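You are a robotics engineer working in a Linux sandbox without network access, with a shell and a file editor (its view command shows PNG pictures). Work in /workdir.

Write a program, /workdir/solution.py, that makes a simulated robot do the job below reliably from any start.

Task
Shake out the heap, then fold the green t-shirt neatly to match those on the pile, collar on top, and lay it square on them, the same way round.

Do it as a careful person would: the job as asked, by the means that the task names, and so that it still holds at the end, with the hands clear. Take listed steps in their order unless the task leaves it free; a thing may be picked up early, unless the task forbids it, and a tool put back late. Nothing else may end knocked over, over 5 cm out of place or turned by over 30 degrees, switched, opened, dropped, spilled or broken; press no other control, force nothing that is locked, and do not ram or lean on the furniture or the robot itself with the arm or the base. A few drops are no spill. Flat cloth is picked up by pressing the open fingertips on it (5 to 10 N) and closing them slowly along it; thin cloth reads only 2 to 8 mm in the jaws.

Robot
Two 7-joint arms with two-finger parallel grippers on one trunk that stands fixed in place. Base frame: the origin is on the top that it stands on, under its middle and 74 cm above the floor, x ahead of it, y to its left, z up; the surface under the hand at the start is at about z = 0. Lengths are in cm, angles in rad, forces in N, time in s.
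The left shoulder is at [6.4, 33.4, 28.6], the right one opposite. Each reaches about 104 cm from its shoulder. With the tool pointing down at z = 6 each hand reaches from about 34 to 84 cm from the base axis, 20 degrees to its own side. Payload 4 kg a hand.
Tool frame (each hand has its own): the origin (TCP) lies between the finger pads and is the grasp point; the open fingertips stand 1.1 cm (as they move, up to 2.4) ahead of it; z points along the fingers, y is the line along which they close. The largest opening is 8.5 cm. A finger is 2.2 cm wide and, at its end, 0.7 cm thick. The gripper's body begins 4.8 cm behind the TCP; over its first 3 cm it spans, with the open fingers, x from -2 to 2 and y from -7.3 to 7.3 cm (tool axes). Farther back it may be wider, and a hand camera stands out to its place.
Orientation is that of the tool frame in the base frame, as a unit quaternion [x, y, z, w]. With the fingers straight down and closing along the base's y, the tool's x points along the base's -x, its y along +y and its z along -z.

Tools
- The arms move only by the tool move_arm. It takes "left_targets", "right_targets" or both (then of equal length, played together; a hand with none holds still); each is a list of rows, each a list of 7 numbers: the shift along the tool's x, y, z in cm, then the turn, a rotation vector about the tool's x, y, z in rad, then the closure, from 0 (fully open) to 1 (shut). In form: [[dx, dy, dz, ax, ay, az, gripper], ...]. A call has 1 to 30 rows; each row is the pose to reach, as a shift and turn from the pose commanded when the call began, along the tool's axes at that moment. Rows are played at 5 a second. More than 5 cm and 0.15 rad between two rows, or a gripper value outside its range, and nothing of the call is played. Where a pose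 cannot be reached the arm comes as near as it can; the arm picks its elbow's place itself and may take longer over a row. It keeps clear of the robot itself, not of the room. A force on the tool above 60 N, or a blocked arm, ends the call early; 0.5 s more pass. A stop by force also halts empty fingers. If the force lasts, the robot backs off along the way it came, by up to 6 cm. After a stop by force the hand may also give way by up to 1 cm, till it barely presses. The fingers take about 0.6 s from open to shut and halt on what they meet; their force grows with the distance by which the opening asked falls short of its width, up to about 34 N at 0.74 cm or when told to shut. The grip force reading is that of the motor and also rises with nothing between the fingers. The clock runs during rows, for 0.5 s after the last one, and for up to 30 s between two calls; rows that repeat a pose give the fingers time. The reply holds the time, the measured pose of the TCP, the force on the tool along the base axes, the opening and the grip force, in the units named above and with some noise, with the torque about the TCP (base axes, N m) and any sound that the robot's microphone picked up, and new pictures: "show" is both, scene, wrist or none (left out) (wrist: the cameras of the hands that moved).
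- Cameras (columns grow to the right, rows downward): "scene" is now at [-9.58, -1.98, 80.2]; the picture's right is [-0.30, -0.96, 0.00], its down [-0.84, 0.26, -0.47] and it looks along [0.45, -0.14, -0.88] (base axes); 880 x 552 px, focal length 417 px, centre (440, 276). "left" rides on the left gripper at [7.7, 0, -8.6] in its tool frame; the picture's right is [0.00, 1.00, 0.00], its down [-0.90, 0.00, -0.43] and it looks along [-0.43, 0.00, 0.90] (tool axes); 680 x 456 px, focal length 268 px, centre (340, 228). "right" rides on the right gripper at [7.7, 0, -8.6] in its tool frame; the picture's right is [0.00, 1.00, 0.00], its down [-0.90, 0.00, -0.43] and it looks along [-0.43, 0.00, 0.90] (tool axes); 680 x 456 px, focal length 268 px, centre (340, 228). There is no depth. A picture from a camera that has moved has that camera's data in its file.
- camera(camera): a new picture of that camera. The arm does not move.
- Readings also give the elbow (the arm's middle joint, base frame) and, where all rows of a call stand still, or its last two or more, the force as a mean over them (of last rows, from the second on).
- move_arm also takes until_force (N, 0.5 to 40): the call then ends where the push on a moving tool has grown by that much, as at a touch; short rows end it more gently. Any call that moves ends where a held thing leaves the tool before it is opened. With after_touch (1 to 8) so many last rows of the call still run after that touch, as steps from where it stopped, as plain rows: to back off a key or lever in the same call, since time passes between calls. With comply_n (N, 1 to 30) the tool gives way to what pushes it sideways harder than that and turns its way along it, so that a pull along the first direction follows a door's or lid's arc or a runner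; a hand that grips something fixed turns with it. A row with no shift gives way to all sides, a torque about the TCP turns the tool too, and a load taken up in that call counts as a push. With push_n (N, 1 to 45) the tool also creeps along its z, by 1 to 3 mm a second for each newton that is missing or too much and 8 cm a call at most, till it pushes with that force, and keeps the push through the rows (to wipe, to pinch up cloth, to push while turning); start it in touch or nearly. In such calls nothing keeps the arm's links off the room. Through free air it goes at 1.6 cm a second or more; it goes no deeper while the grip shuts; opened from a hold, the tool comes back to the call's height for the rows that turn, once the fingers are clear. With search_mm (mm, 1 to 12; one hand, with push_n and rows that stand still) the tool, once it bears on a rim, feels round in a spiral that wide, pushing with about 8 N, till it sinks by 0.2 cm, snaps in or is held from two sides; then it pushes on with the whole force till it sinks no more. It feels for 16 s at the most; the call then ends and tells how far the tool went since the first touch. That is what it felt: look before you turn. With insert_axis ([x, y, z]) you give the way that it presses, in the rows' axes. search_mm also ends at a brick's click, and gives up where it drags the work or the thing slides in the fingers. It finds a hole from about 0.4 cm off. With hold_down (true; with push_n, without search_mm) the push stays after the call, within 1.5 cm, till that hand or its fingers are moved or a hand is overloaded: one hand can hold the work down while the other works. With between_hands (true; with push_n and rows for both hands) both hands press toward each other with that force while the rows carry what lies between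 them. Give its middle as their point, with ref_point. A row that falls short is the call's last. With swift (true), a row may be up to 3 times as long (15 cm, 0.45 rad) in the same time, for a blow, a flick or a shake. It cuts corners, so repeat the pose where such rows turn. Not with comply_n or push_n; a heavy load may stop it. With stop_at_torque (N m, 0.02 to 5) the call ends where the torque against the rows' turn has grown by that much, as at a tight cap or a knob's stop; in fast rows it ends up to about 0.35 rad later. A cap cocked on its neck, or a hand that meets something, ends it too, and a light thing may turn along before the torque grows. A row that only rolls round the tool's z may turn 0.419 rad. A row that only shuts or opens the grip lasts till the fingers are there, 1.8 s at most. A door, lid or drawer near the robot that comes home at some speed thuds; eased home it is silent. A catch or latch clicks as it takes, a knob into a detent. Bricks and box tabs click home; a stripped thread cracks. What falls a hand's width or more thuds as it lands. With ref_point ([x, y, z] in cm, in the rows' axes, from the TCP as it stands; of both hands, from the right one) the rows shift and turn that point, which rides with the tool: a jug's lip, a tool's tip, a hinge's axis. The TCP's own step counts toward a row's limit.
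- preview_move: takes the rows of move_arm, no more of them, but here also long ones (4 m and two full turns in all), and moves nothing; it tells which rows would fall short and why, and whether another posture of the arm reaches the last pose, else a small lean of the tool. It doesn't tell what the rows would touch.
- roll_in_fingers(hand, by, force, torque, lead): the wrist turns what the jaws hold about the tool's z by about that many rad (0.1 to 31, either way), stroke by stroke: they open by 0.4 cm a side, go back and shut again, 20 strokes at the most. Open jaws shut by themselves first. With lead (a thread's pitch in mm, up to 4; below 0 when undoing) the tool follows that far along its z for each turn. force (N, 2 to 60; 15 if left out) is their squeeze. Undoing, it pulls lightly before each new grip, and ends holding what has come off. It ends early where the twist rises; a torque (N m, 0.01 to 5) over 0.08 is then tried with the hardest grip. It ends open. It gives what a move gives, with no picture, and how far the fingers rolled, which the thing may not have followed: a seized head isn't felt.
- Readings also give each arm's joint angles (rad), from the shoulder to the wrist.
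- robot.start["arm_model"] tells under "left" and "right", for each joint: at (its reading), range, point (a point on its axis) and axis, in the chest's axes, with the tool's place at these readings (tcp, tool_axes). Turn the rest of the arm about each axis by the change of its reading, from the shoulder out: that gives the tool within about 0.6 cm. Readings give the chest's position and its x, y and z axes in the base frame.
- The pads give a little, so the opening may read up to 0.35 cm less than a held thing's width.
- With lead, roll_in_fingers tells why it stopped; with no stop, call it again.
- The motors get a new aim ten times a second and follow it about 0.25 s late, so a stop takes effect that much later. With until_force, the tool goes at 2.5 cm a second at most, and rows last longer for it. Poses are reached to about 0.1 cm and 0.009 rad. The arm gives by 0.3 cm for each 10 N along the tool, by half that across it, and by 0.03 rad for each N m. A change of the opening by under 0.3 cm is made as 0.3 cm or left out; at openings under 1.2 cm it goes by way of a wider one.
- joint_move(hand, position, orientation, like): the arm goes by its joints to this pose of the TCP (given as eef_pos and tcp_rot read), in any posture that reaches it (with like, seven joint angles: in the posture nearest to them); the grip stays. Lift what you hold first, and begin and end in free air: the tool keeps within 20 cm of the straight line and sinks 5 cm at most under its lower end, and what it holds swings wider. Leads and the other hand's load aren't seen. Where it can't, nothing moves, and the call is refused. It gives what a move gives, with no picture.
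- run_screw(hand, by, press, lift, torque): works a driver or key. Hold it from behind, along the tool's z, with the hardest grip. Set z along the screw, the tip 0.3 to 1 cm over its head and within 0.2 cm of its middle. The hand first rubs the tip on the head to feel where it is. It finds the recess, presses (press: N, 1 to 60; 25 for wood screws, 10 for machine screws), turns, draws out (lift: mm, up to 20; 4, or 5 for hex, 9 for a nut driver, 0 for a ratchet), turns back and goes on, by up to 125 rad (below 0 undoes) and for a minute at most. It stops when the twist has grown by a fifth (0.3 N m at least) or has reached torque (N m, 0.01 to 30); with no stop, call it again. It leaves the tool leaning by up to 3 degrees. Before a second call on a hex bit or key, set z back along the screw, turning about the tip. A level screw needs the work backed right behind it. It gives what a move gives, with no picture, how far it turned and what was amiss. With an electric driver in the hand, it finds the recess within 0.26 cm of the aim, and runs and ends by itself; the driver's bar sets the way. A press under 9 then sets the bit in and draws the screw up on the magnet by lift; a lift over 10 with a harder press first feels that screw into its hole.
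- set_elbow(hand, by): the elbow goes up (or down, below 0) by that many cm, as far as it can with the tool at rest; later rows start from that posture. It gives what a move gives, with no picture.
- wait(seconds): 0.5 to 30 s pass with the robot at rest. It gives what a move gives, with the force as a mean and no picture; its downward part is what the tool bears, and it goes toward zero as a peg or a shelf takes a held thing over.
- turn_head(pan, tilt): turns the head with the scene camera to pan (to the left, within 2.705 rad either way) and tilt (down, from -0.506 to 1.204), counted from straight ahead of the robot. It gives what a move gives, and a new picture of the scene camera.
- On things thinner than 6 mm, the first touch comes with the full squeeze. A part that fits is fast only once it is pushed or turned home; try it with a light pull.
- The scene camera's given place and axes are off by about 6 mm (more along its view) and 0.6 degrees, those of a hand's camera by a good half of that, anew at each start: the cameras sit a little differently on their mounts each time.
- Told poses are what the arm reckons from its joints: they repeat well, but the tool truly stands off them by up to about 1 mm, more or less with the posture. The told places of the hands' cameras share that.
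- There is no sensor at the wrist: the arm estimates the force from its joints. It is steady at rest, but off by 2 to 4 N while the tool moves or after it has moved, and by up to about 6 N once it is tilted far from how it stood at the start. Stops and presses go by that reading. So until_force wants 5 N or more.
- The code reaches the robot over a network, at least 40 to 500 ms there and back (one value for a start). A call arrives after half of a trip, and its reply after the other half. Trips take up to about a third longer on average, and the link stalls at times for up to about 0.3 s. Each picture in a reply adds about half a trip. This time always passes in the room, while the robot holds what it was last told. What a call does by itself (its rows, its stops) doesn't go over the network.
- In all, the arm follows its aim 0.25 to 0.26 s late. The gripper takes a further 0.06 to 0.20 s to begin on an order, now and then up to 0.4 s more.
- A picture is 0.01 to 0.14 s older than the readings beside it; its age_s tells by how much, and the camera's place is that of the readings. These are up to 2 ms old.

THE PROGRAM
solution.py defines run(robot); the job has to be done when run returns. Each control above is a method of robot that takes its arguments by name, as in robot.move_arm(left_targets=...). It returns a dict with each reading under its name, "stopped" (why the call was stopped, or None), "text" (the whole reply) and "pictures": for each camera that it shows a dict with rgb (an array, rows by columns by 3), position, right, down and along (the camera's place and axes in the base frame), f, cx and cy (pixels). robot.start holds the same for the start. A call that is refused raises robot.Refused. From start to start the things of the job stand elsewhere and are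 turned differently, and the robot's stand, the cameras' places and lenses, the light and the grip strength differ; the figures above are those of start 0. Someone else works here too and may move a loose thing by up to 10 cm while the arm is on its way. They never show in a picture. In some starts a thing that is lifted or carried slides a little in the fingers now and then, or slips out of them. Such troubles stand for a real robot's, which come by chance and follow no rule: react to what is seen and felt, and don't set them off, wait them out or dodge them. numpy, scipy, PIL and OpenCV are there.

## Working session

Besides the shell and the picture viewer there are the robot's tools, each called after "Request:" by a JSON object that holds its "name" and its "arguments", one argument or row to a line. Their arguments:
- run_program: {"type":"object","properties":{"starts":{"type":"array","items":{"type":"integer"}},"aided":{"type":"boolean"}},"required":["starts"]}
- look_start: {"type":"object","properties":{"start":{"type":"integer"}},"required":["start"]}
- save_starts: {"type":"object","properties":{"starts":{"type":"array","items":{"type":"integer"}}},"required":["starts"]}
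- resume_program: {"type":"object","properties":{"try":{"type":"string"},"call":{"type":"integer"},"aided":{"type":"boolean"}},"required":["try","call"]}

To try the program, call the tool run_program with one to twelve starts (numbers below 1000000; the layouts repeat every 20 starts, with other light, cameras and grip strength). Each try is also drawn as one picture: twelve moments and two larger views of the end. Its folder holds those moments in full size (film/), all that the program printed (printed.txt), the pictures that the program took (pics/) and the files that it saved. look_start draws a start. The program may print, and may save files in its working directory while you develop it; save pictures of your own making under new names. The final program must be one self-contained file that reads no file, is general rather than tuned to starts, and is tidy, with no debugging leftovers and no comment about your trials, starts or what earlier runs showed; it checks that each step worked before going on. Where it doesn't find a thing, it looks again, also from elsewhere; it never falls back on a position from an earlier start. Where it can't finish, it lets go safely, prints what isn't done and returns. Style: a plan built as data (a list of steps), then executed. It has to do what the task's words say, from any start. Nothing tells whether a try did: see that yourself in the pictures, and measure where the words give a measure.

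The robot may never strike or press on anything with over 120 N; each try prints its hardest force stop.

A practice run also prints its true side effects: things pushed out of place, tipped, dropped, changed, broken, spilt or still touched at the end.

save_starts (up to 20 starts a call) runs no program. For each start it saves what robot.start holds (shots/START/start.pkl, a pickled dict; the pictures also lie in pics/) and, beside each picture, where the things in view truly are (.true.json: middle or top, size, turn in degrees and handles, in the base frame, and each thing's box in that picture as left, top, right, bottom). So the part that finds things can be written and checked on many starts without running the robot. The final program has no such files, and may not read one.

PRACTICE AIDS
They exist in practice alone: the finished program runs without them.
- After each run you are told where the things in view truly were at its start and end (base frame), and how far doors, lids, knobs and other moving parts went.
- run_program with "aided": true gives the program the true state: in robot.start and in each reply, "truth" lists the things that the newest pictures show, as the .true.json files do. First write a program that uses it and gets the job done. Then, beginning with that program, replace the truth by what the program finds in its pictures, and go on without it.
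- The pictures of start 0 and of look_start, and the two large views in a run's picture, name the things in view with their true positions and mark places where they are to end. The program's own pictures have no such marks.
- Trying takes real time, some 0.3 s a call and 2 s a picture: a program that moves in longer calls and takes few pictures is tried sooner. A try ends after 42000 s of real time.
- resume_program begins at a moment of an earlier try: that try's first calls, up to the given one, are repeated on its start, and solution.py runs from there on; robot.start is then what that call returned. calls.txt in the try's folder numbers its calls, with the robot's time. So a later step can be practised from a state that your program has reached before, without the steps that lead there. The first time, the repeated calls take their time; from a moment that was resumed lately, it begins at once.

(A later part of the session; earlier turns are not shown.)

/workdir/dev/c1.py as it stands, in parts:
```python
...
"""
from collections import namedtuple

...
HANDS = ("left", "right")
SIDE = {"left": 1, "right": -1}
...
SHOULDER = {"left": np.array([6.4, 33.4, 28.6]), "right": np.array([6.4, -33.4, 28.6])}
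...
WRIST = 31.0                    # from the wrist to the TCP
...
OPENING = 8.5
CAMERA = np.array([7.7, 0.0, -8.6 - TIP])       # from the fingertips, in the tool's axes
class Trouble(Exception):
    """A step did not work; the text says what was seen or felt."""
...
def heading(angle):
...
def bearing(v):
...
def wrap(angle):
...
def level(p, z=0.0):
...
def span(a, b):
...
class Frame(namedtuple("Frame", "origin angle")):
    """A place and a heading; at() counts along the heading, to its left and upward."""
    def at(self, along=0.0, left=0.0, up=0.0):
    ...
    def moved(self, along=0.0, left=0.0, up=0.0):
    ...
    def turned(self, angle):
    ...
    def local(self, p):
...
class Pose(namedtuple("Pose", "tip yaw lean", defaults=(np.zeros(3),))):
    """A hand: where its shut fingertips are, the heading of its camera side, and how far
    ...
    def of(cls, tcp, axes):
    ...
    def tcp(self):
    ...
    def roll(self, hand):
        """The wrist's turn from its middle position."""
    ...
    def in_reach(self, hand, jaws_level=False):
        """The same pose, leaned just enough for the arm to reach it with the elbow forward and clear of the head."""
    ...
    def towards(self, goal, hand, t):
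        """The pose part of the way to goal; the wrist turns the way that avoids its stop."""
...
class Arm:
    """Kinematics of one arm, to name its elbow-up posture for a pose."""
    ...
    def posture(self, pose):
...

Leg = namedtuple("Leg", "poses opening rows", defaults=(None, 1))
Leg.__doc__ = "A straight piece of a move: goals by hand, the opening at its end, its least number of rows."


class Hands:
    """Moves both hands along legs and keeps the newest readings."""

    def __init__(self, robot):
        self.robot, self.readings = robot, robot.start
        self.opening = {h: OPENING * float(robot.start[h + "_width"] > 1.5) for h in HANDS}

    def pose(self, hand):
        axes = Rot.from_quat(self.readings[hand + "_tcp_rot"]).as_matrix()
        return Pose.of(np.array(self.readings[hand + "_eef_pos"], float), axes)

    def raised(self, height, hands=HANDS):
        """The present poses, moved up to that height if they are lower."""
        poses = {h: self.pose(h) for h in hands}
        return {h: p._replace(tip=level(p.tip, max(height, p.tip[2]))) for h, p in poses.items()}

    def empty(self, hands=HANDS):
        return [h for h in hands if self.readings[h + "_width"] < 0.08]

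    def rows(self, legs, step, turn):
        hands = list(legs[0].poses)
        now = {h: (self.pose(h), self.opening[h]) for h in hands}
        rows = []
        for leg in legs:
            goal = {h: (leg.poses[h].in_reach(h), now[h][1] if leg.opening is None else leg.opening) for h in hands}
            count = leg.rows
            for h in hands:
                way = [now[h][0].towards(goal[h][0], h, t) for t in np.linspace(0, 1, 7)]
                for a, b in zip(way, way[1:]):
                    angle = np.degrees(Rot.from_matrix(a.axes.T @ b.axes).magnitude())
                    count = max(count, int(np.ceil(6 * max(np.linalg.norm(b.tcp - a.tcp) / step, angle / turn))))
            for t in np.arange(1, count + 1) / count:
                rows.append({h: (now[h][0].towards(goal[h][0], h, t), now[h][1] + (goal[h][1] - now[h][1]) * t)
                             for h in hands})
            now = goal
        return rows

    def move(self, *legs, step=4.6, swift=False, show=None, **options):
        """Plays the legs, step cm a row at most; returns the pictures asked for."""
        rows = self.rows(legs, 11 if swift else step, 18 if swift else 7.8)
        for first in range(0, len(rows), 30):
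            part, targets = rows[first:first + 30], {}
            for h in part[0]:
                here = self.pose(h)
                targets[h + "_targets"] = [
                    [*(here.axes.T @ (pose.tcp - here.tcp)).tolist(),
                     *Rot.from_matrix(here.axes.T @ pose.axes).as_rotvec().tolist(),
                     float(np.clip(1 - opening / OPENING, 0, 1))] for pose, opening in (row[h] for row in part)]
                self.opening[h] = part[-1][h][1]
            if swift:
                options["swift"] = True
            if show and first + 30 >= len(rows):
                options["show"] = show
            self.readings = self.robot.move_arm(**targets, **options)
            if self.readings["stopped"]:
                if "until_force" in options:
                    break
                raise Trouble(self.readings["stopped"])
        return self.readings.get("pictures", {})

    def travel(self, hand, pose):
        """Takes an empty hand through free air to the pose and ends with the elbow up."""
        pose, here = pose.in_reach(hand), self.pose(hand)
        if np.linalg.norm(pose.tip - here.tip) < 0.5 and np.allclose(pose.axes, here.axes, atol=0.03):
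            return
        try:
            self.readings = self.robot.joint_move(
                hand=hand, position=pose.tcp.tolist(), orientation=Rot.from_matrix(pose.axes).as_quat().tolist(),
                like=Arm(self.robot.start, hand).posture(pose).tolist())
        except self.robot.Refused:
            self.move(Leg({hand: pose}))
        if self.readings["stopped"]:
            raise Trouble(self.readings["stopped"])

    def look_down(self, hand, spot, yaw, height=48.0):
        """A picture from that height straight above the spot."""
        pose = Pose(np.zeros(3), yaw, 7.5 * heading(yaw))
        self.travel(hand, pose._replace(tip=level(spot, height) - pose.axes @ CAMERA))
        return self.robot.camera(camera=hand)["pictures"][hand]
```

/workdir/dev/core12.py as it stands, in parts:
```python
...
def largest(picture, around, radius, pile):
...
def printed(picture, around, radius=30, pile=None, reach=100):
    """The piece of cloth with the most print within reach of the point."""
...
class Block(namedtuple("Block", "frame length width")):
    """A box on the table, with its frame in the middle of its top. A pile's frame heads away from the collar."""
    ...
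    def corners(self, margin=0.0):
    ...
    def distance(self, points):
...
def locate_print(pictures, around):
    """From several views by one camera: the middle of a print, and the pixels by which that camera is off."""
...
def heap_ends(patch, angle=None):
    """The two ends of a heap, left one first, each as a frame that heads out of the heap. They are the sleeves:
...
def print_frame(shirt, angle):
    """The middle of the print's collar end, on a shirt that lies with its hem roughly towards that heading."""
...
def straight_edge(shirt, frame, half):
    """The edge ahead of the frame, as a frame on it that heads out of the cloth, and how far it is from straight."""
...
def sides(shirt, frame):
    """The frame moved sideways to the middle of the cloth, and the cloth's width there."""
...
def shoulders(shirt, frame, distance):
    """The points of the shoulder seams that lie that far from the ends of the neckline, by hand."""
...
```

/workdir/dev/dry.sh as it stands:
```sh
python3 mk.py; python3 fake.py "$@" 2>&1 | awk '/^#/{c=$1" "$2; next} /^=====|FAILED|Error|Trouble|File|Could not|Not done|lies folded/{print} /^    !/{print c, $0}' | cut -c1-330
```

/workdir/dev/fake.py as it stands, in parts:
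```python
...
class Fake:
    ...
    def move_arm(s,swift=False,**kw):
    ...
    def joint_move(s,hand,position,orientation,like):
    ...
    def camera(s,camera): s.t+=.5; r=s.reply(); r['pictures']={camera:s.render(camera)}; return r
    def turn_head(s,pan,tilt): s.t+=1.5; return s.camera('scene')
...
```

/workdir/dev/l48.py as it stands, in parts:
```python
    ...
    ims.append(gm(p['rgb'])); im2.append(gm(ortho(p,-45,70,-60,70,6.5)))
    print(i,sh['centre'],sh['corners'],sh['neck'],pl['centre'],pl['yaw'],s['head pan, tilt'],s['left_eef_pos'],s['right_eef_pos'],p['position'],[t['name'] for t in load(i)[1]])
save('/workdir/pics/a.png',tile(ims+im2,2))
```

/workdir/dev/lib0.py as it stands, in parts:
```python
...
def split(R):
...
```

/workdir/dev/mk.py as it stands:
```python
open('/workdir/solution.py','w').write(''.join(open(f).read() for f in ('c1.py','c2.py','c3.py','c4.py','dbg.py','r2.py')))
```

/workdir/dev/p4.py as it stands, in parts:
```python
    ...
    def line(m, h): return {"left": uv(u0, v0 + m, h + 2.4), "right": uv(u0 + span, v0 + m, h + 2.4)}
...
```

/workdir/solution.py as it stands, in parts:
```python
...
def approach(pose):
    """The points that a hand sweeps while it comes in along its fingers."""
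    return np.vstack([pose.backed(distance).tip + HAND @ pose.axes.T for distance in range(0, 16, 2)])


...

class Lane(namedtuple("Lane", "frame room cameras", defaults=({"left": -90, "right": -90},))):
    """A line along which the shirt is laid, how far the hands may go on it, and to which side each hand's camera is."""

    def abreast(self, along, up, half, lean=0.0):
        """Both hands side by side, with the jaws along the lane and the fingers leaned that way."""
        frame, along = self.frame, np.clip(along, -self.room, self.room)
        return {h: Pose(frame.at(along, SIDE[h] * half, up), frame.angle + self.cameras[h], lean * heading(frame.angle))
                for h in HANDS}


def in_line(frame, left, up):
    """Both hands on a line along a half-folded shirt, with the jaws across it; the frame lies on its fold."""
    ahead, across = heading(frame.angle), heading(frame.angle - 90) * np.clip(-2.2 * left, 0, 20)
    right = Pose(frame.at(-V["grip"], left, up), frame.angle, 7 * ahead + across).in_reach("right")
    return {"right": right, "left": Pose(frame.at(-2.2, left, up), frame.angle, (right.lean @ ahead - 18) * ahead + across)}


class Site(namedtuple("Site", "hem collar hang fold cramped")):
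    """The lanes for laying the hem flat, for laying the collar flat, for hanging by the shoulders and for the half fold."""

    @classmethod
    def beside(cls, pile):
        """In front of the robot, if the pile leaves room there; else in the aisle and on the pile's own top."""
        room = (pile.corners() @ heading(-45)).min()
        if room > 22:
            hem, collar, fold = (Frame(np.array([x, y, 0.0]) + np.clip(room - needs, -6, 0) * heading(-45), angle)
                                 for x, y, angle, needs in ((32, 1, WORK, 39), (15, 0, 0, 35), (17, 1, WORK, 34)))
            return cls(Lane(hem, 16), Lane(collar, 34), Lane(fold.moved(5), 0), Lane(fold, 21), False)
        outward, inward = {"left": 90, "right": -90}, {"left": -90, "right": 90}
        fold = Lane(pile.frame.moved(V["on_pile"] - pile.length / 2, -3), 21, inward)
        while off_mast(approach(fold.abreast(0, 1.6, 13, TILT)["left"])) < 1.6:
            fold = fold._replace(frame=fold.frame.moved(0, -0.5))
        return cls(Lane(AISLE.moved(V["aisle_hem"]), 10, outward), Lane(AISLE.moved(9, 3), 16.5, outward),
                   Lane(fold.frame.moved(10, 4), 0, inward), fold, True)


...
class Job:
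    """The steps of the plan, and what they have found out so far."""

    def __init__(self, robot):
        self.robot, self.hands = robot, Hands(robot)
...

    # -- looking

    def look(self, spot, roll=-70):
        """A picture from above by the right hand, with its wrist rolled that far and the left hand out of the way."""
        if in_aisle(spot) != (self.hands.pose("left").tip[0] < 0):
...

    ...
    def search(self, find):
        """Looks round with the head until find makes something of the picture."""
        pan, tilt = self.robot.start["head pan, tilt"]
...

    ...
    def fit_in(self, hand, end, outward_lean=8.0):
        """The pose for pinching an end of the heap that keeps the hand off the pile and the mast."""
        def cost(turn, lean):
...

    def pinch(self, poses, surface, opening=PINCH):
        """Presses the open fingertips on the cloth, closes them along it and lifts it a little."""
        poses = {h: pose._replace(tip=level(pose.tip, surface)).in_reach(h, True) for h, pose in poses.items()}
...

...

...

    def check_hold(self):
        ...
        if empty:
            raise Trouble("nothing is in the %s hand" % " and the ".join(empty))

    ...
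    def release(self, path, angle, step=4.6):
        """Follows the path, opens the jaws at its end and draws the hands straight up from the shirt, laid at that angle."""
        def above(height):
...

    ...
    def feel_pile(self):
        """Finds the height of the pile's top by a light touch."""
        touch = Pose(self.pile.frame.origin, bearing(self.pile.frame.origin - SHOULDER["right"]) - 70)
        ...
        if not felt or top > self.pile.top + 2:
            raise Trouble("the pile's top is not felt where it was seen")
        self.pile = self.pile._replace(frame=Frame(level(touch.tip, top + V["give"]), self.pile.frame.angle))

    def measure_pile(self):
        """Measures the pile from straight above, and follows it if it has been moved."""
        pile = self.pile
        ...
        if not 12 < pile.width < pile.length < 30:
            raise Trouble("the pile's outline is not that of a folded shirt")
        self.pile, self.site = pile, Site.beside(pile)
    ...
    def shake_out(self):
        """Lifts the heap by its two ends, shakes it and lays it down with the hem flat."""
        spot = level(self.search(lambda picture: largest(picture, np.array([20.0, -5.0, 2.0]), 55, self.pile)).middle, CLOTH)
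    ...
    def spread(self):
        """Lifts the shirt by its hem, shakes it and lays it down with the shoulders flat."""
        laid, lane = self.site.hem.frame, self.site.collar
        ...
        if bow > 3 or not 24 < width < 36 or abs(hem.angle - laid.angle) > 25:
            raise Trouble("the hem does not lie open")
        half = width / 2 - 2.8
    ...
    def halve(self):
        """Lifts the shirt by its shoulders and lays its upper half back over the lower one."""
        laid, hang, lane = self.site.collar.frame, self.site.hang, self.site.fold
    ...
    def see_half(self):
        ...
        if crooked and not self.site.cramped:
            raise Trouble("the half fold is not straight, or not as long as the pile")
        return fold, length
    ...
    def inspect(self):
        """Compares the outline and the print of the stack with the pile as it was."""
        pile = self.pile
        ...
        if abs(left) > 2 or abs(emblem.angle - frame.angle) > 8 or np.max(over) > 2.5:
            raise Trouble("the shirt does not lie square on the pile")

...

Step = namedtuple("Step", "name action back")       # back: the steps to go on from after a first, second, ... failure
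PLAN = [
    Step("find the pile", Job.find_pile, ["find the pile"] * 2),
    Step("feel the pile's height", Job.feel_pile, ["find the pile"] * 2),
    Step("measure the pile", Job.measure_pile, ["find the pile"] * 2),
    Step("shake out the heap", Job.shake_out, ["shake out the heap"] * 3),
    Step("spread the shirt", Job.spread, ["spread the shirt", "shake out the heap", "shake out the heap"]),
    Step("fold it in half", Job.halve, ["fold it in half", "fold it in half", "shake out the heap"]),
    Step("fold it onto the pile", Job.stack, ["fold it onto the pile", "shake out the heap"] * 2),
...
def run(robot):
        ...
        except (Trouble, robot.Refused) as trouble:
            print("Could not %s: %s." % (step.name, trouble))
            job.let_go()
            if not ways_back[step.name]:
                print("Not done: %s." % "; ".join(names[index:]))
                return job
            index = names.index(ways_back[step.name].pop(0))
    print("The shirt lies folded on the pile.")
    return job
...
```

```bash
cd /workdir/dev; for f in c1 c2 c3 c4 r2 dbg; do cp $f.py ${f}_012.py; done
python3 - <<'E'
s=open('c1.py').read()
old=s[s.index("class Hands:"):]
new='''class Hands:
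    """Moves both hands along legs, and keeps the newest readings and the trail of poses that they have passed."""

    def __init__(self, robot):
        self.robot, self.readings, self.trail = robot, robot.start, []
        self.opening = {h: OPENING * float(not self.shut(h)) for h in HANDS}

    def pose(self, hand):
        axes = Rot.from_quat(self.readings[hand + "_tcp_rot"]).as_matrix()
        return Pose.of(np.array(self.readings[hand + "_eef_pos"], float), axes)

    def poses(self):
        return {h: self.pose(h) for h in HANDS}

    def width(self, hand):
        return self.readings[hand + "_width"]

    def shut(self, hand):
        return self.width(hand) < 1.5

    def rows(self, legs, step, turn):
        hands = list(legs[0].poses)
        now = {h: (self.pose(h), self.opening[h]) for h in hands}
        rows = []
        for leg in legs:
            goal = {h: (leg.poses[h].in_reach(h), now[h][1] if leg.opening is None else leg.opening) for h in hands}
            count = leg.rows
            for h in hands:
                way = [now[h][0].towards(goal[h][0], h, t) for t in np.linspace(0, 1, 7)]
                for a, b in zip(way, way[1:]):
                    angle = np.degrees(Rot.from_matrix(a.axes.T @ b.axes).magnitude())
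                    count = max(count, int(np.ceil(6 * max(np.linalg.norm(b.tcp - a.tcp) / step, angle / turn))))
            for t in np.arange(1, count + 1) / count:
                rows.append({h: (now[h][0].towards(goal[h][0], h, t), now[h][1] + (goal[h][1] - now[h][1]) * t)
                             for h in hands})
            now = goal
        return rows

    def play(self, rows, options):
        """Plays the rows in one call; returns how far from the last one the hands are then."""
        targets = {}
        for h in rows[0]:
            here = self.pose(h)
            targets[h + "_targets"] = [
                [*(here.axes.T @ (pose.tcp - here.tcp)).tolist(),
                 *Rot.from_matrix(here.axes.T @ pose.axes).as_rotvec().tolist(),
                 float(np.clip(1 - opening / OPENING, 0, 1))] for pose, opening in (row[h] for row in rows)]
        self.readings = self.robot.move_arm(**targets, **options)
        gaps = np.array([max(np.linalg.norm(self.pose(h).tip - row[h][0].tip) for h in row) for row in rows])
        passed = rows[:np.flatnonzero(gaps < gaps.min() + 0.5)[-1] + 1]
        self.trail += [{**self.poses(), **{h: row[h][0] for h in row}} for row in passed]
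        self.opening.update({h: opening for h, (_, opening) in passed[-1].items()})
        return gaps[-1]

    def move(self, *legs, step=4.6, **options):
        """Plays the legs, step cm a row at most. With until_force it tells whether the move was stopped."""
        rows = self.rows(legs, *((11, 18) if "swift" in options else (step, 7.8)))
        for first in range(0, len(rows), 30):
            gap = self.play(rows[first:first + 30], options)
            if self.readings["stopped"] and "until_force" in options:
                return True
            if self.readings["stopped"] or gap > 2.5:
                raise Trouble(self.readings["stopped"] or "an arm fell short of its goal")
        return False

    def travel(self, hand, pose):
        """Takes an empty hand through free air to the pose: by its joints, or else feeling its way along a line."""
        pose, here = pose.in_reach(hand), self.pose(hand)
        if np.linalg.norm(pose.tip - here.tip) < 0.5 and np.allclose(pose.axes, here.axes, atol=0.03):
            return
        try:
            self.readings = self.robot.joint_move(
                hand=hand, position=pose.tcp.tolist(), orientation=Rot.from_matrix(pose.axes).as_quat().tolist(),
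                like=Arm(self.robot.start, hand).posture(pose).tolist())
        except self.robot.Refused:
            self.move(Leg({hand: pose}), until_force=15.0)
        if self.readings["stopped"]:
            raise Trouble(self.readings["stopped"])

    def look_down(self, hand, spot, yaw, height=48.0):
        """A picture from that height straight above the spot."""
        pose = Pose(np.zeros(3), yaw, 7.5 * heading(yaw))
        self.travel(hand, pose._replace(tip=level(spot, height) - pose.axes @ CAMERA))
        return self.robot.camera(camera=hand)["pictures"][hand]
'''
s=s.replace(old,new)
s=s.replace('''Leg = namedtuple("Leg", "poses opening rows", defaults=(None, 1))
Leg.__doc__ = "A straight piece of a move: goals by hand, the opening at its end, its least number of rows."
''','''class Leg(namedtuple("Leg", "poses opening rows", defaults=(None, 1))):
    """A straight piece of a move: goals by hand, the opening at its end, and its least number of rows."""


def lifted(poses, height):
    return {h: pose.lifted(height) for h, pose in poses.items()}


def backed(poses, distance):
    return {h: pose.backed(distance) for h, pose in poses.items()}
''')
open('c1.py','w').write(s)
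E
cat > c3.py <<'E'


# ---------------------------------------------------------------- the place of work

# Points of a hand that is ready to pinch, from its fingertips in the tool's axes.
HAND = np.array([[sx * x, sy * y, -back] for sx in (-1, 0, 1) for sy in (-1, 0, 1) for x, y, back in
                 ((1.1, 2.4, 0), (1.3, 2.9, 3.8), (1.8, 4.6, 5.8), (2, 6.3, 8), (2, 6.3, 10.5), (3.8, 3.8, 12.5),
                  (4.5, 4.5, 20))] + [[x, y, -back] for x in (6, 9.7) for y in (-2, 2) for back in (9, 13)])
FOOT = (5.5, 9.0)       # radius and height of the foot of the head's mast
MAST = (Block(Frame(np.array([-4, 0, 14.0]), 0), 21.6, 6.4), Block(Frame(np.array([-7, 0, 90.0]), 0), 19, 5))
TABLE = Frame(33 * heading(45), 45)                         # on the front edge of the robot's top, heading off it
AISLE = Frame(np.zeros(3), bearing(SHOULDER["left"]))       # from the mast to the left arm's base
WORK = 25                                                   # the heading across the top in front of the robot

# Where the left hand waits while the right one looks, and where the right one waits while the left passes the mast.
IN_FRONT, BEHIND = Pose(np.array([34.0, 34.0, 36.0]), -40), Pose(np.array([-20.0, 25.0, 36.0]), 170)
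PASSING, ASIDE = Pose(AISLE.at(15, 0, 38), -100), Pose(np.array([30.0, -12.0, 36.0]), -30)

PINCH = 3.2             # the opening from which two layers are pinched
CLOTH = 0.4             # the height of a shirt that lies flat
TILT = -55              # the fingers' lean as they lay the shoulders down
PRINT_DEPTH = 8.5       # from the collar's tips to the print
SIDE_FOLD = 9.2         # from the shirt's middle line to the fold on its left
GRIPS = {"left": 2.2, "right": 15.2}        # from the half fold to where each hand takes that side


def approach(pose):
    """The points that a hand sweeps while it comes in along its fingers."""
    return np.vstack([pose.backed(distance).tip + HAND @ pose.axes.T for distance in range(0, 16, 2)])


def off_mast(points):
    foot = np.maximum(np.hypot(points[:, 0], points[:, 1]) - FOOT[0], points[:, 2] - FOOT[1])
    return min(foot.min(), *(np.maximum(block.distance(points), FOOT[1] - points[:, 2]).min() for block in MAST))


def half_apart(poses):
    return span(poses["left"].tip, poses["right"].tip) / 2


def in_aisle(spot):
    return span(spot, SHOULDER["left"]) < 24


def check_place(spot):
    if TABLE.local(spot)[0] > 0 or max(span(spot, shoulder) for shoulder in SHOULDER.values()) > 72:
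        raise Trouble("the shirt lies where the hands cannot take it")


class Lane(namedtuple("Lane", "frame room cameras", defaults=({"left": -90, "right": -90},))):
    """A line along which the shirt is laid, how far the hands may go on it, and to which side each hand's camera is."""

    def abreast(self, along, up, half, lean=0.0):
        """Both hands side by side, with the jaws along the lane and the fingers leaned that way."""
        frame, along = self.frame, np.clip(along, -self.room, self.room)
        return {h: Pose(frame.at(along, SIDE[h] * half, up), frame.angle + self.cameras[h], lean * heading(frame.angle))
                for h in HANDS}


def in_line(frame, left, up):
    """Both hands on a line along a half-folded shirt, with the jaws across it; the frame lies on its fold."""
    ahead, across = heading(frame.angle), heading(frame.angle - 90) * np.clip(-2.2 * left, 0, 20)
    right = Pose(frame.at(-GRIPS["right"], left, up), frame.angle, 7 * ahead + across).in_reach("right")
    return {"right": right,
            "left": Pose(frame.at(-GRIPS["left"], left, up), frame.angle, (right.lean @ ahead - 18) * ahead + across)}


class Site(namedtuple("Site", "hem collar hang fold cramped")):
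    """The lanes for laying the hem flat, for laying the collar flat, for hanging by the shoulders and for the half fold."""

    @classmethod
    def beside(cls, pile):
        """In front of the robot, if the pile leaves room there; else in the aisle and on the pile's own top."""
        rightward = heading(TABLE.angle - 90)
        room = (pile.corners() @ rightward).min()
        if room > 22:
            hem, collar, fold = (Frame(np.array([x, y, 0.0]) + np.clip(room - needs, -6, 0) * rightward, angle)
                                 for x, y, angle, needs in ((32, 1, WORK, 39), (15, 0, 0, 35), (17, 1, WORK, 34)))
            return cls(Lane(hem, 16), Lane(collar, 34), Lane(fold.moved(5), 0), Lane(fold, 21), False)
        outward, inward = {"left": 90, "right": -90}, {"left": -90, "right": 90}
        fold = Lane(pile.frame.moved(7.3 - pile.length / 2, -3), 21, inward)
        while off_mast(approach(fold.abreast(0, 1.6, 13, TILT)["left"])) < 1.6:
            fold = fold._replace(frame=fold.frame.moved(0, -0.5))
        return cls(Lane(AISLE.moved(20.5), 10, outward), Lane(AISLE.moved(9, 3), 16.5, outward),
                   Lane(fold.frame.moved(10, 4), 0, inward), fold, True)


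# ---------------------------------------------------------------- the job

class Job:
    """The steps of the plan, and what they have found out so far."""

    def __init__(self, robot):
        self.robot, self.hands = robot, Hands(robot)
        self.camera_offset = np.zeros(2)
        self.pile = self.site = None
        self.handled = False        # whether the shirt has left the heap in which it was found
        self.laid_along = None      # the heading along which it was last laid out
        self.fold = None            # the half fold, as a frame that heads away from the collar
        self.length = None          # from there to the collar

    # -- looking

    def corrected(self, picture):
        return dict(picture, cx=picture["cx"] + self.camera_offset[0], cy=picture["cy"] + self.camera_offset[1])

    def look(self, spot, roll=-70):
        """A picture from above by the right hand, with its wrist rolled that far and the left hand out of the way."""
        if in_aisle(spot) != (self.hands.pose("left").tip[0] < 0):
            self.hands.travel("right", ASIDE)
            self.hands.travel("left", PASSING)
        self.hands.travel("left", BEHIND if in_aisle(spot) else IN_FRONT)
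        yaw = bearing(spot - SHOULDER["right"]) + (-15 if in_aisle(spot) else roll)
        return self.corrected(self.hands.look_down("right", spot, yaw))

    def search(self, find):
        """Looks round with the head until find makes something of the picture."""
        pan, tilt = self.robot.start["head pan, tilt"]
        for turn in (0, 0.6, -0.6, 1.3):
            try:
                return find(self.robot.turn_head(pan=pan + turn, tilt=tilt)["pictures"]["scene"])
            except Trouble as trouble:
                reason = trouble
                self.hands.travel("left", BEHIND if self.hands.pose("left").tip[0] < 0 else IN_FRONT)
        raise reason

    def see_shirt(self, spot):
        spot = level(spot, CLOTH)
        return printed(self.look(spot, -30), spot, 36, self.pile)

    # -- handling

    def fit_in(self, hand, end, outward_lean=8.0):
        """The pose for pinching an end of the heap that keeps the hand off the pile and the mast."""
        def choice(turn, lean):
            outward = end.angle + 8 + turn
            yaw = outward + self.site.hem.cameras[hand] - 90 * SIDE[hand]
            pose = Pose(level(end.origin), yaw, -lean * heading(outward)).in_reach(hand, True)
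            points = approach(pose)
            clearance = min(off_mast(points) - 0.7, self.pile.distance(points).min())
            swing = abs(wrap(bearing(pose.backed(WRIST + 15).tip - SHOULDER[hand]) + 30 * SIDE[hand]))
            crowding = max(0.0, 1.2 - clearance) + max(0.0, abs(pose.roll(hand)) - 165) + max(0.0, swing - 143) / 10
            cost = abs(turn) / 30 + abs(pose.lean @ heading(outward) + outward_lean) / 14 + crowding + crowding ** 2
            return cost, clearance, pose
        check_place(end.origin)
        _, clearance, pose = min((choice(turn, lean) for turn in range(-90, 91, 10) for lean in range(-24, 21, 4)),
                                 key=lambda option: option[0])
        if clearance < -1:
            raise Trouble("there is no room for the %s hand at the heap" % hand)
        return pose

    def pinch(self, poses, surface, opening=PINCH):
        """Presses the open fingertips on the cloth, closes them along it and lifts it a little."""
        poses = {h: pose._replace(tip=level(pose.tip, surface)).in_reach(h, True) for h, pose in poses.items()}
        poses = {h: pose.lifted(np.abs(pose.axes[2, :2]) @ (1.1, opening / 2)) for h, pose in poses.items()}
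        if any(np.linalg.norm(self.hands.pose(h).tip - pose.tip) > 6 for h, pose in poses.items()):
            for hand in ("right", "left"):
                self.hands.travel(hand, poses[hand].backed(21))
            self.hands.move(Leg(backed(poses, 13), opening))
        widths = opening * np.array([1, 1, 0.67, 0.33, 0])
        heights = 0.1 - 0.022 * np.maximum(0, widths - 1) ** 2      # the tips close along an arc
        try:
            self.hands.move(Leg(lifted(poses, 1.2), opening), *(Leg(lifted(poses, z), w) for z, w in zip(heights, widths)),
                            Leg(lifted(poses, 0.25)), Leg(lifted(poses, 3.0)))
        finally:
            self.hands.trail = []
        self.check_hold()
        return poses

    def check_hold(self):
        empty = [h for h in HANDS if self.hands.width(h) < 0.08]
        if empty:
            raise Trouble("nothing is in the %s hand" % " and the ".join(empty))

    def stretch(self, line, most):
        """Draws the hands apart, at most until the cloth between them is taut; returns half their distance then.
        line gives their poses for half their distance."""
        taut = self.hands.move(Leg(line(most)), step=0.5, until_force=5.0)
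        self.check_hold()
        return half_apart(self.hands.poses()) - 0.5 if taut else most

    def shake(self, line, heights):
        self.hands.move(*(Leg(line(height)) for height in heights for _ in range(2)), swift=True)
        self.check_hold()

    def lay(self, path, angle, step=4.6):
        """Follows the path, opens the jaws at its end and draws the hands straight up from the shirt, laid at that angle."""
        self.hands.move(*map(Leg, path), step=step)
        self.check_hold()
        end = path[-1]
        self.hands.move(Leg(lifted(end, 0.5), PINCH + 0.3), Leg(lifted(end, 1.5), rows=3), Leg(lifted(end, 15)))
        self.laid_along = angle

    def let_go(self):
        """Carries the shirt back the way it came, if it is held, opens the jaws and draws the hands clear."""
        hands = self.hands
        if any(map(hands.shut, HANDS)):
            if hands.trail:
                self.handled, self.laid_along = True, None
                with suppress(Trouble, self.robot.Refused):
                    hands.move(*map(Leg, hands.trail[::-1]))
            hands.move(Leg(hands.poses(), PINCH + 0.3, 4))
            if any(map(hands.shut, HANDS)):
                raise Trouble("the jaws do not open")
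        low = {h: pose for h, pose in hands.poses().items() if pose.tip[2] < 14}
        if low:
            hands.move(Leg(backed(low, 15)))

    # -- steps

    def find_pile(self):
        """Finds the pile by its print; views from three sides also tell how far the hand's camera is off."""
        spot = self.search(lambda picture: printed(picture, np.array([25.0, -10.0, 5.0]), 60)).emblem.mean(axis=0)
        self.camera_offset = np.zeros(2)
        spot = printed(self.look(spot), spot).emblem.mean(axis=0)
        aside = 12 * heading(bearing(spot - SHOULDER["right"]) + 35)
        pictures = [self.look(spot + aside), self.look(spot, -150), self.look(spot)]
        spot, self.camera_offset = locate_print(pictures, spot)
        self.pile = Block.of(printed(self.corrected(pictures[-1]), spot, reach=13))

    def feel_pile(self):
        """Finds the height of the pile's top by a light touch."""
        frame = self.pile.frame
        touch = {"right": Pose(frame.origin, bearing(frame.origin - SHOULDER["right"]) - 70)}
        self.hands.trail = []
        self.hands.move(Leg(lifted(touch, 2.8), 0.0), Leg(lifted(touch, 2.8), rows=2))
        felt = self.hands.move(Leg(lifted(touch, -2.0)), step=0.25, until_force=5.0)
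        top = self.hands.pose("right").tip[2] + 0.1
        self.hands.move(Leg(lifted(touch, 25), OPENING))
        if not felt or top > self.pile.top + 2.1:
            raise Trouble("the pile's top is not felt where it was seen")
        self.pile = self.pile._replace(frame=Frame(level(frame.origin, top), frame.angle))

    def measure_pile(self):
        """Measures the pile from straight above, and follows it if it has been moved."""
        pile = self.pile
        for _ in range(3):
            spot = pile.frame.origin
            picture = self.look(spot)
            pile = Block.of(printed(picture, printed(picture, spot, reach=13).emblem.mean(axis=0), reach=11))
            if span(pile.frame.origin, spot) < 3:
                break
        if not 12 < pile.width < pile.length < 30:
            raise Trouble("the pile's outline is not that of a folded shirt")
        self.pile, self.site = pile, Site.beside(pile)

    def shake_out(self):
        """Lifts the heap by its two ends, shakes it and lays it down with the hem flat."""
        heap = self.search(lambda picture: largest(picture, np.array([20.0, -5.0, 2.0]), 55, self.pile))
        spot, lane = level(heap.middle, CLOTH), self.site.hem
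        check_place(spot)
        ends = heap_ends(largest(self.look(spot, -135), spot, 35, self.pile), self.laid_along)
        left = self.fit_in("left", ends[0])
        right = self.fit_in("right", ends[1], 8 + max(0.0, left.lean @ heading(ends[0].angle)) / 2)
        poses = self.pinch({"left": left, "right": right}, -0.1)
        half = np.clip(half_apart(poses), 12, 20.5) if self.handled else 20.5
        self.handled = True
        self.hands.move(Leg(backed(poses, 16)), Leg(lane.abreast(-1, 37.6, half)))
        half = self.stretch(lambda half: lane.abreast(-1, 37.6, half), 23.4)
        self.shake(lambda up: lane.abreast(-1, up, half), (31.6, 41.6, 31.6, 39.6))
        path = ((4, 33, 0), (1.5, 30.5, 0), (-10, 17.9, 1.2), (-13, 14.6, 1.7), (-16, 8.6, 3.5))
        self.lay([lane.abreast(along, up, max(half - slack, 11)) for along, up, slack in path], lane.frame.angle)

    def spread(self):
        """Lifts the shirt by its hem, shakes it and lays it down with the shoulders flat."""
        laid, lane = self.site.hem.frame, self.site.collar
        spot = laid.at(-3, 0, CLOTH)
        shirt = largest(self.look(spot, -30), spot, 36, self.pile)
        hem, bow = straight_edge(shirt, Frame(shirt.middle, laid.angle), 9)
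        middle, width = sides(shirt, hem.moved(-6))
        if bow > 3 or not 24 < width < 36 or abs(hem.angle - laid.angle) > 25:
            raise Trouble("the hem does not lie open")
        half = width / 2 - 2.8
        poses = self.pinch({h: Pose(middle.at(shirt.edge(middle, SIDE[h] * half)[0] - 3.5, SIDE[h] * half),
                                    middle.angle + lane.cameras[h]) for h in HANDS}, 0.0)
        half = half_apart(poses)
        self.hands.move(Leg(lane._replace(frame=middle).abreast(-4, 15, half)), Leg(lane.abreast(8, 43, half - 0.2)))
        half = self.stretch(lambda half: lane.abreast(8, 43, half), half + 1)
        self.shake(lambda up: lane.abreast(8, up, half), (47, 40, 47, 44))
        path = ((0, 44), (1.5, 38), (12, 25.5), (16.5, 21), (27, 11), (33.5, 7))
        self.lay([lane.abreast(along, up, half) for along, up in path], lane.frame.angle)

    def halve(self):
        """Lifts the shirt by its shoulders and lays its upper half back over the lower one."""
        laid, hang, lane = self.site.collar.frame, self.site.hang, self.site.fold
        shirt = self.see_shirt(laid.at(11))
        frame = print_frame(shirt, laid.angle)
        seams = shoulders(shirt, frame, 7.0 if self.site.cramped else 8.5)
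        if not 19 < span(*seams.values()) < 31:
            raise Trouble("the shoulders do not lie open")
        poses = self.pinch({h: Pose(seams[h] + 2.3 * heading(frame.angle), frame.angle + lane.cameras[h])
                            for h in HANDS}, 0.0)
        half = half_apart(poses)
        taken = lane._replace(frame=Frame((poses["left"].tip + poses["right"].tip) / 2, frame.angle))
        self.hands.move(Leg(taken.abreast(5, 15, half)), Leg(taken.abreast(5, 42 + hang.frame.origin[2], half - 0.2)),
                        Leg(hang.abreast(0, 42, half - 0.2)))
        half = self.stretch(lambda half: hang.abreast(0, 42, half), half + 1)
        self.shake(lambda up: hang.abreast(0, up, half), (46, 39, 46, 42))
        path = ((-2.2, 40, 0), (-0.7, 35, 0), (8.3, 27, 0), (20.8, 15, 0),
                (13, 13, 0.3), (6, 9, 0.7), (0.7, 4.5, 1), (0, 1.6, 1))
        path = [lane.abreast(along, up, half - 0.3 * (up < 10), TILT * part) for along, up, part in path]
        if self.site.cramped:       # keeps the right wrist over the shirt, as there may be no room beyond the pile
            for poses in path:
                poses["right"] = poses["right"]._replace(lean=poses["right"].lean + 12 * heading(lane.frame.angle - 90))
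        self.lay(path, lane.frame.angle, step=3.3)

    def measure_half(self):
        """Finds the half fold, and checks that it is straight and gives the length of the shirts on the pile."""
        end, cramped = self.site.fold.frame, self.site.cramped
        if cramped:
            spot = self.pile.frame.at(up=2 * CLOTH)
            shirt = printed(self.look(spot), spot)
        else:
            self.measure_pile()
            shirt = self.see_shirt(end.at(4))
        frame = print_frame(shirt, end.angle)
        aside = frame.local(self.pile.frame.origin)[1] if cramped else 0.0
        edge, bow = straight_edge(shirt, frame.moved(0, aside), 8.5)
        self.fold = Frame(edge.at(0, -aside), (edge.angle + frame.angle) / 2)
        self.length = PRINT_DEPTH + frame.local(self.fold.origin)[0]
        crooked = bow > 1.5 or abs(self.length - self.pile.length) > 2.2 or abs(edge.angle - frame.angle) > 9
        if crooked and not cramped:
            raise Trouble("the half fold is not straight, or not as long as the pile")

    def take_side(self):
        """Pinches both halves along the line on which the shirt's left side is to fold."""
        poses = in_line(self.fold, SIDE_FOLD, 0)
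        surface, opening = (self.pile.top, V["open_pile"]) if self.site.cramped else (0.0, 4.8)
        self.pinch(poses, surface, opening)
        if self.hands.width("right") < V["again"]:        # too thin for both halves
            self.pinch_again(poses, surface, opening)

    def pinch_again(self, poses, surface, opening):
        low = {"right": self.hands.pose("right").lifted(-1.5)}
        self.hands.move(Leg(low), Leg(low, opening, 4))
        self.pinch({"right": poses["right"]}, surface, opening)

    def stack(self):
        """Lifts the shirt by that line, which folds its left side, and lays it on the pile so that the right one folds under."""
        fold, goal = self.fold, self.pile.frame.moved(self.length / 2 - 0.45)
        midway = Frame((fold.origin + goal.origin) / 2, fold.angle + wrap(goal.angle - fold.angle) / 2)
        self.hands.move(Leg(in_line(fold, SIDE_FOLD - 3, 14)), Leg(in_line(fold, SIDE_FOLD - 14, 36)),
                        Leg(in_line(midway, 4, 37.6)), Leg(in_line(goal, 8.8, 35.5)), Leg(in_line(goal, 8.8, 35.5), rows=2))
        self.check_hold()
        self.hands.move(Leg(in_line(goal, 6.9, 34)), Leg(in_line(goal, -10.1, 17.5)), step=3)
        path = ((-5.1, 14), (-0.6, 7.5), (3.9, 3.2), (7.4, 1.7))
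        self.lay([in_line(goal, left, up) for left, up in path], goal.angle, step=2.5)

    def inspect(self):
        """Compares the outline and the print of the stack with the pile as it was."""
        pile, frame = self.pile, self.pile.frame.moved(up=1.8)
        self.hands.move(Leg({"left": self.hands.pose("left").lifted(12)}))
        stack = printed(self.look(frame.origin), frame.origin, reach=13)
        emblem = print_frame(stack, frame.angle)
        over = [stack.edge(frame.turned(turn), np.arange(-8, 8.1, 2)).max() - size / 2
                for turn, size in ((0, pile.length), (180, pile.length), (90, pile.width), (270, pile.width))]
        if abs(frame.local(emblem.origin)[1]) > 2 or abs(emblem.angle - frame.angle) > 8 or max(over) > 2.5:
            raise Trouble("the shirt does not lie square on the pile")
E
cat > c4.py <<'E'


# ---------------------------------------------------------------- the plan

FIND, SHAKE, SPREAD, HALVE, CHECK = "find the pile", "shake out the heap", "spread the shirt", "fold it in half", "check the fold"
Step = namedtuple("Step", "name action back")       # back: the steps to go on from after a first, second, ... failure
PLAN = [
    Step(FIND, Job.find_pile, [FIND, FIND]),
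    Step("feel the pile's height", Job.feel_pile, [FIND, FIND]),
    Step("measure the pile", Job.measure_pile, [FIND, FIND]),
    Step(SHAKE, Job.shake_out, [SHAKE, SHAKE, SHAKE]),
    Step(SPREAD, Job.spread, [SPREAD, SHAKE, SHAKE]),
    Step(HALVE, Job.halve, [HALVE, HALVE, SHAKE]),
    Step(CHECK, Job.measure_half, [CHECK, SHAKE]),
    Step("take it by its side", Job.take_side, [CHECK, CHECK]),
    Step("fold its sides under and lay it on the pile", Job.stack, [SHAKE]),
    Step("get it square on the pile", Job.inspect, []),
]


def run(robot):
    job, names = Job(robot), [step.name for step in PLAN]
    ways_back = {step.name: list(step.back) for step in PLAN}
    index = 0
    while index < len(PLAN):
        step = PLAN[index]
        try:
            step.action(job)
            index += 1
            continue
        except (Trouble, robot.Refused) as trouble:
            print("Could not %s: %s." % (step.name, trouble))
        try:
            job.let_go()
        except (Trouble, robot.Refused) as trouble:
            print("Could not draw the hands clear: %s." % trouble)
            break
        if not ways_back[step.name]:
            break
        index = names.index(ways_back[step.name].pop(0))
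    print("Not done: %s." % "; ".join(names[index:]) if index < len(PLAN) else "The shirt lies folded on the pile.")
E
sed -i 's/^from collections import namedtuple/from collections import namedtuple\nfrom contextlib import suppress/' c1.py
cat > dbg.py <<'E'


# ---- development logging
import time as _time
_print = print
def print(*a):
    with open('log.txt', 'a') as f: _print(*a, file=f)
JOBS = []
def _tap(owner, name, text):
    f = getattr(owner, name) if not isinstance(owner, dict) else owner[name]
    def call(*a, **k):
        r = f(*a, **k); print(text(r, *a)); return r
    owner.__setitem__(name, call) if isinstance(owner, dict) else setattr(owner, name, call)
_tap(Job, "__init__", lambda r, job, *a: JOBS.append(job) or "job")
_tap(globals(), "locate_print", lambda r, *a: f"pile seen {r[0]} {r[1]}")
_tap(globals(), "straight_edge", lambda r, *a: f"edge {r}")
_tap(globals(), "print_frame", lambda r, *a: f"print {r}")
_tap(globals(), "shoulders", lambda r, *a: f"shoulders {r} {span(*r.values()):.1f}")
_tap(Job, "stretch", lambda r, job, line, most: f"stretch {r:.2f} of {most:.2f}")
_tap(Job, "fit_in", lambda r, *a: f"G1 {r}")
_tap(Job, "see_shirt", lambda r, job, *a: f"pile is {job.pile}")
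_tap(Job, "take_side", lambda r, job: f"half-folded {job.fold} length {job.length:.2f}")
_tap(Job, "feel_pile", lambda r, job: f"pile felt {job.pile.top:.2f}")
PLAN = [s._replace(action=getattr(Job, s.action.__name__)) for s in PLAN]
class Spy:
    def __init__(s, robot):
        s.__dict__.update(robot=robot, start=robot.start, Refused=robot.Refused, t0=_time.time(), n=0, t=0)
    def __getattr__(s, name):
        def call(**kw):
            import traceback
            tag = "/".join(f.name for f in traceback.extract_stack()[:-1] if f.filename == __file__ and f.name not in ("run", "move", "play", "core_run", "call"))
            s.n += 1
            if s.t > V["limit"] and tag == "shake_out/pinch/travel": raise SystemError("time")
            F = V.get("fault")
            if F and F[0] == tag and name == "move_arm" and F[1] + "_targets" in kw and kw[F[1] + "_targets"][-1][6] > .99 and F[3] > 0:
                V["fault"] = F[:3] + (F[3] - 1,); rows = kw[F[1] + "_targets"]; print("FAULT", F)
                if F[2] == "miss":
                    for row in rows[:-1]: row[2] = min(row[2], rows[-1][2] + 0.5)
                else:
                    k = len(rows) // 2 if tag == "stack" else 0
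                    for row in rows[k:k + 4]: row[6] = 0.65
            if name == "move_arm" and tag.startswith(("take_side", "stack")) and len(kw.get("right_targets", [])) > 6: kw["show"] = "wrist"
            try: r = getattr(s.robot, name)(**kw)
            except Exception as e: print(f"#{s.n} {tag} {name} REFUSED {e}"); raise
            s.t = r.get("t") or s.t
            hs = [h for h in HANDS if h + "_targets" in kw or kw.get("hand") == h]
            print(f"#{s.n} {tag} {name} rows={len(kw.get(hs[0] + '_targets', [])) if hs else ''} t={r.get('t')} real={_time.time()-s.t0:.0f} {'PIC' if r.get('pictures') else ''} {r.get('stopped') or ''}", *[f"\n    {h[0]} p={r[h+'_eef_pos']} F={r[h+'_force']} w={r[h+'_width']} g={r[h+'_grip_force']} q={np.round(r[h+'_joint angles'],2).tolist()}" for h in hs])
            for l in r["text"].split("\n"):
                if l and not l.startswith(("taken", "stopped in row", "stops so far", "left_", "right_", "t:", "chest", "head", "left joints", "right joints")): print("    !", l)
            for t in r.get("truth") or []:
                if "club" in t["name"]: print("    T", t["centre"], t["own_corners"], t["neck"], t["lies_open"])
                if "folded" in t["name"] and t["centre"][2] > 4.5: print("    P", t["centre"], t.get("yaw"))
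            return r
        return call
E
cat > r2.py <<'E'

V = dict(again=0.47, open_pile=5.6, limit=1e9)
core_run = run
def run(robot):
    import traceback
    np.set_printoptions(precision=2, suppress=True, legacy="1.25")
    try:
        core_run(Spy(robot))
    except Exception:
        print("FAILED", traceback.format_exc())
E
sh dry.sh 0 1 2 3 4 5 6 7 8 9 10 11 12 13 14 15 16 17 18 19 | grep -v Lwrist-Rcam | tr '\n' ' ' | sed 's/=====/\n/g'; grep "^pile\|^half" ../runs/011_start54/log.txt ../runs/011_start48/log.txt ../runs/012_start4/log.txt -h | cut -c1-330
```

```text
 0 The shirt lies folded on the pile. 
 1 #2 find_pile/look/travel     ! gap -0.9 rightlink-endwall The shirt lies folded on the pile. 
 2 The shirt lies folded on the pile. 
 3 #62 stack     ! row 5/9 gap 1.2 rightupper-backwall The shirt lies folded on the pile. 
 4 #50 halve     ! row 15/19 gap 1.2 Lcam-Rcam #53 halve/lay     ! row 21/26 gap 0.5 Lcam-Rcam #54 halve/lay     ! row 6/7 gap 0.7 Lcam-Rcam The shirt lies folded on the pile. 
 5 The shirt lies folded on the pile. 
 6 #65 inspect     ! row 2/3 gap 1.4 Lfing-Rcam The shirt lies folded on the pile. 
 7 #62 stack     ! row 8/9 gap 0.7 rightlink-endwall #63 stack/lay     ! row 0/12 gap 1.8 rightlink-endwall The shirt lies folded on the pile. 
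 8 #50 halve     ! row 14/18 gap 1.8 Lcam-Rcam #53 halve/lay     ! row 25/26 gap 0.6 Lcam-Rcam #54 halve/lay     ! row 3/7 gap 0.6 Lcam-Rcam The shirt lies folded on the pile. 
 9 The shirt lies folded on the pile. 
 10 #2 find_pile/look/travel     ! gap 0.7 rightupper-backwall #22 shake_out/pinch     ! row 2/10 gap 1.7 leftwrist-brk The shirt lies folded on the pile. 
 11 #2 find_pile/look/travel     ! gap 1.4 rightlink-endwall #62 stack     ! row 8/9 gap 2.0 leftfing-endwall The shirt lies folded on the pile. 
 12 The shirt lies folded on the pile. 
 13 The shirt lies folded on the pile. 
 14 The shirt lies folded on the pile. 
 15 The shirt lies folded on the pile. 
 16 #2 find_pile/look/travel     ! gap -0.6 rightlink-endwall The shirt lies folded on the pile. 
 17 The shirt lies folded on the pile. 
 18 The shirt lies folded on the pile. 
 19 The shirt lies folded on the pile. pile seen [ 37.47 -30.01   5.89] [-4.24 -1.77]
pile felt 5.900024009868057 stopped in row 15 (right hand): the force on the tool changed by as much as was asked; the commanded pose now lies on the row's line, as far along as the tool got
pile Block(frame=Frame(origin=array([ 35.86, -33.47,   6.  ]), angle=62.0), length=21.675351511095222, width=17.766426177765208) Site(hem=Lane(frame=Frame(origin=array([30.84,  2.16,  0.  ]), angle=25), room=16, cameras={'left': -90, 'right': -90}), collar=Lane(frame=Frame(origin=array([15.,  0.,  0.]), angle=0), room=34, camera
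pile Block(frame=Frame(origin=array([ 35.85, -33.5 ,   6.  ]), angle=65.0), length=21.749783283327858, width=17.663333764110646) Site(hem=Lane(frame=Frame(origin=array([30.6,  2.4,  0. ]), angle=25), room=16, cameras={'left': -90, 'right': -90}), collar=Lane(frame=Frame(origin=array([15.,  0.,  0.]), angle=0), room=34, cameras={
half-folded Frame(origin=array([18.83,  1.14,  0.4 ]), angle=23.0) Frame(origin=array([31.77,  6.63,  0.4 ]), angle=23.10164118073144) bow 0.14 length 22.55 back [6.2 7.7 6.9 7.7 6.2] sides (Frame(origin=array([29.44,  5.71,  0.4 ]), angle=23.10164118073144), 32.57016330566563)
pile seen [24.56  0.41  5.35] [1.48 2.33]
pile felt 5.920023988053949 stopped in row 12 (right hand): the force on the tool changed by as much as was asked; the commanded pose now lies on the row's line, as far along as the tool got
pile Block(frame=Frame(origin=array([22.4 , -2.85,  6.02]), angle=56.5), length=21.35500631702974, width=17.39698775746024) Site(hem=Lane(frame=Frame(origin=array([ 3.86, 20.13,  0.  ]), angle=79.15265315704653), room=10, cameras={'left': 90, 'right': -90}), collar=Lane(frame=Frame(origin=array([-1.25,  9.4 ,  0.  ]), angle=79.1
half-folded Frame(origin=array([24.02, -5.34,  6.82]), angle=53.0) Frame(origin=array([31.75,  4.93,  6.82]), angle=55.41287535038924) bow 0.9 length 21.36 back [9.3 9.3 9.1 8.8 5.7] sides (Frame(origin=array([28.42,  4.19,  6.82]), angle=55.41287535038924), 24.040358736376803)
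pile seen [18.82 -6.23  4.82] [-2.87  3.96]
pile felt 6.0700095944544055 stopped in row 9 (right hand): the force on the tool changed by as much as was asked; the commanded pose now lies on the row's line, as far along as the tool got
pile Block(frame=Frame(origin=array([16.37, -9.25,  6.17]), angle=51.5), length=21.11833505351396, width=17.194604261830143) Site(hem=Lane(frame=Frame(origin=array([ 3.86, 20.13,  0.  ]), angle=79.15265315704653), room=10, cameras={'left': 90, 'right': -90}), collar=Lane(frame=Frame(origin=array([-1.25,  9.4 ,  0.  ]), angle=79.
half-folded Frame(origin=array([ 19.12, -13.61,   6.97]), angle=50.5) Frame(origin=array([27.29, -3.69,  6.97]), angle=51.4975231154273) bow 0.51 length 21.36 back [8.8 7.8 8.7 6.9 4.2] sides (Frame(origin=array([23.68, -4.01,  6.97]), angle=51.4975231154273), 23.95271565114828)
```

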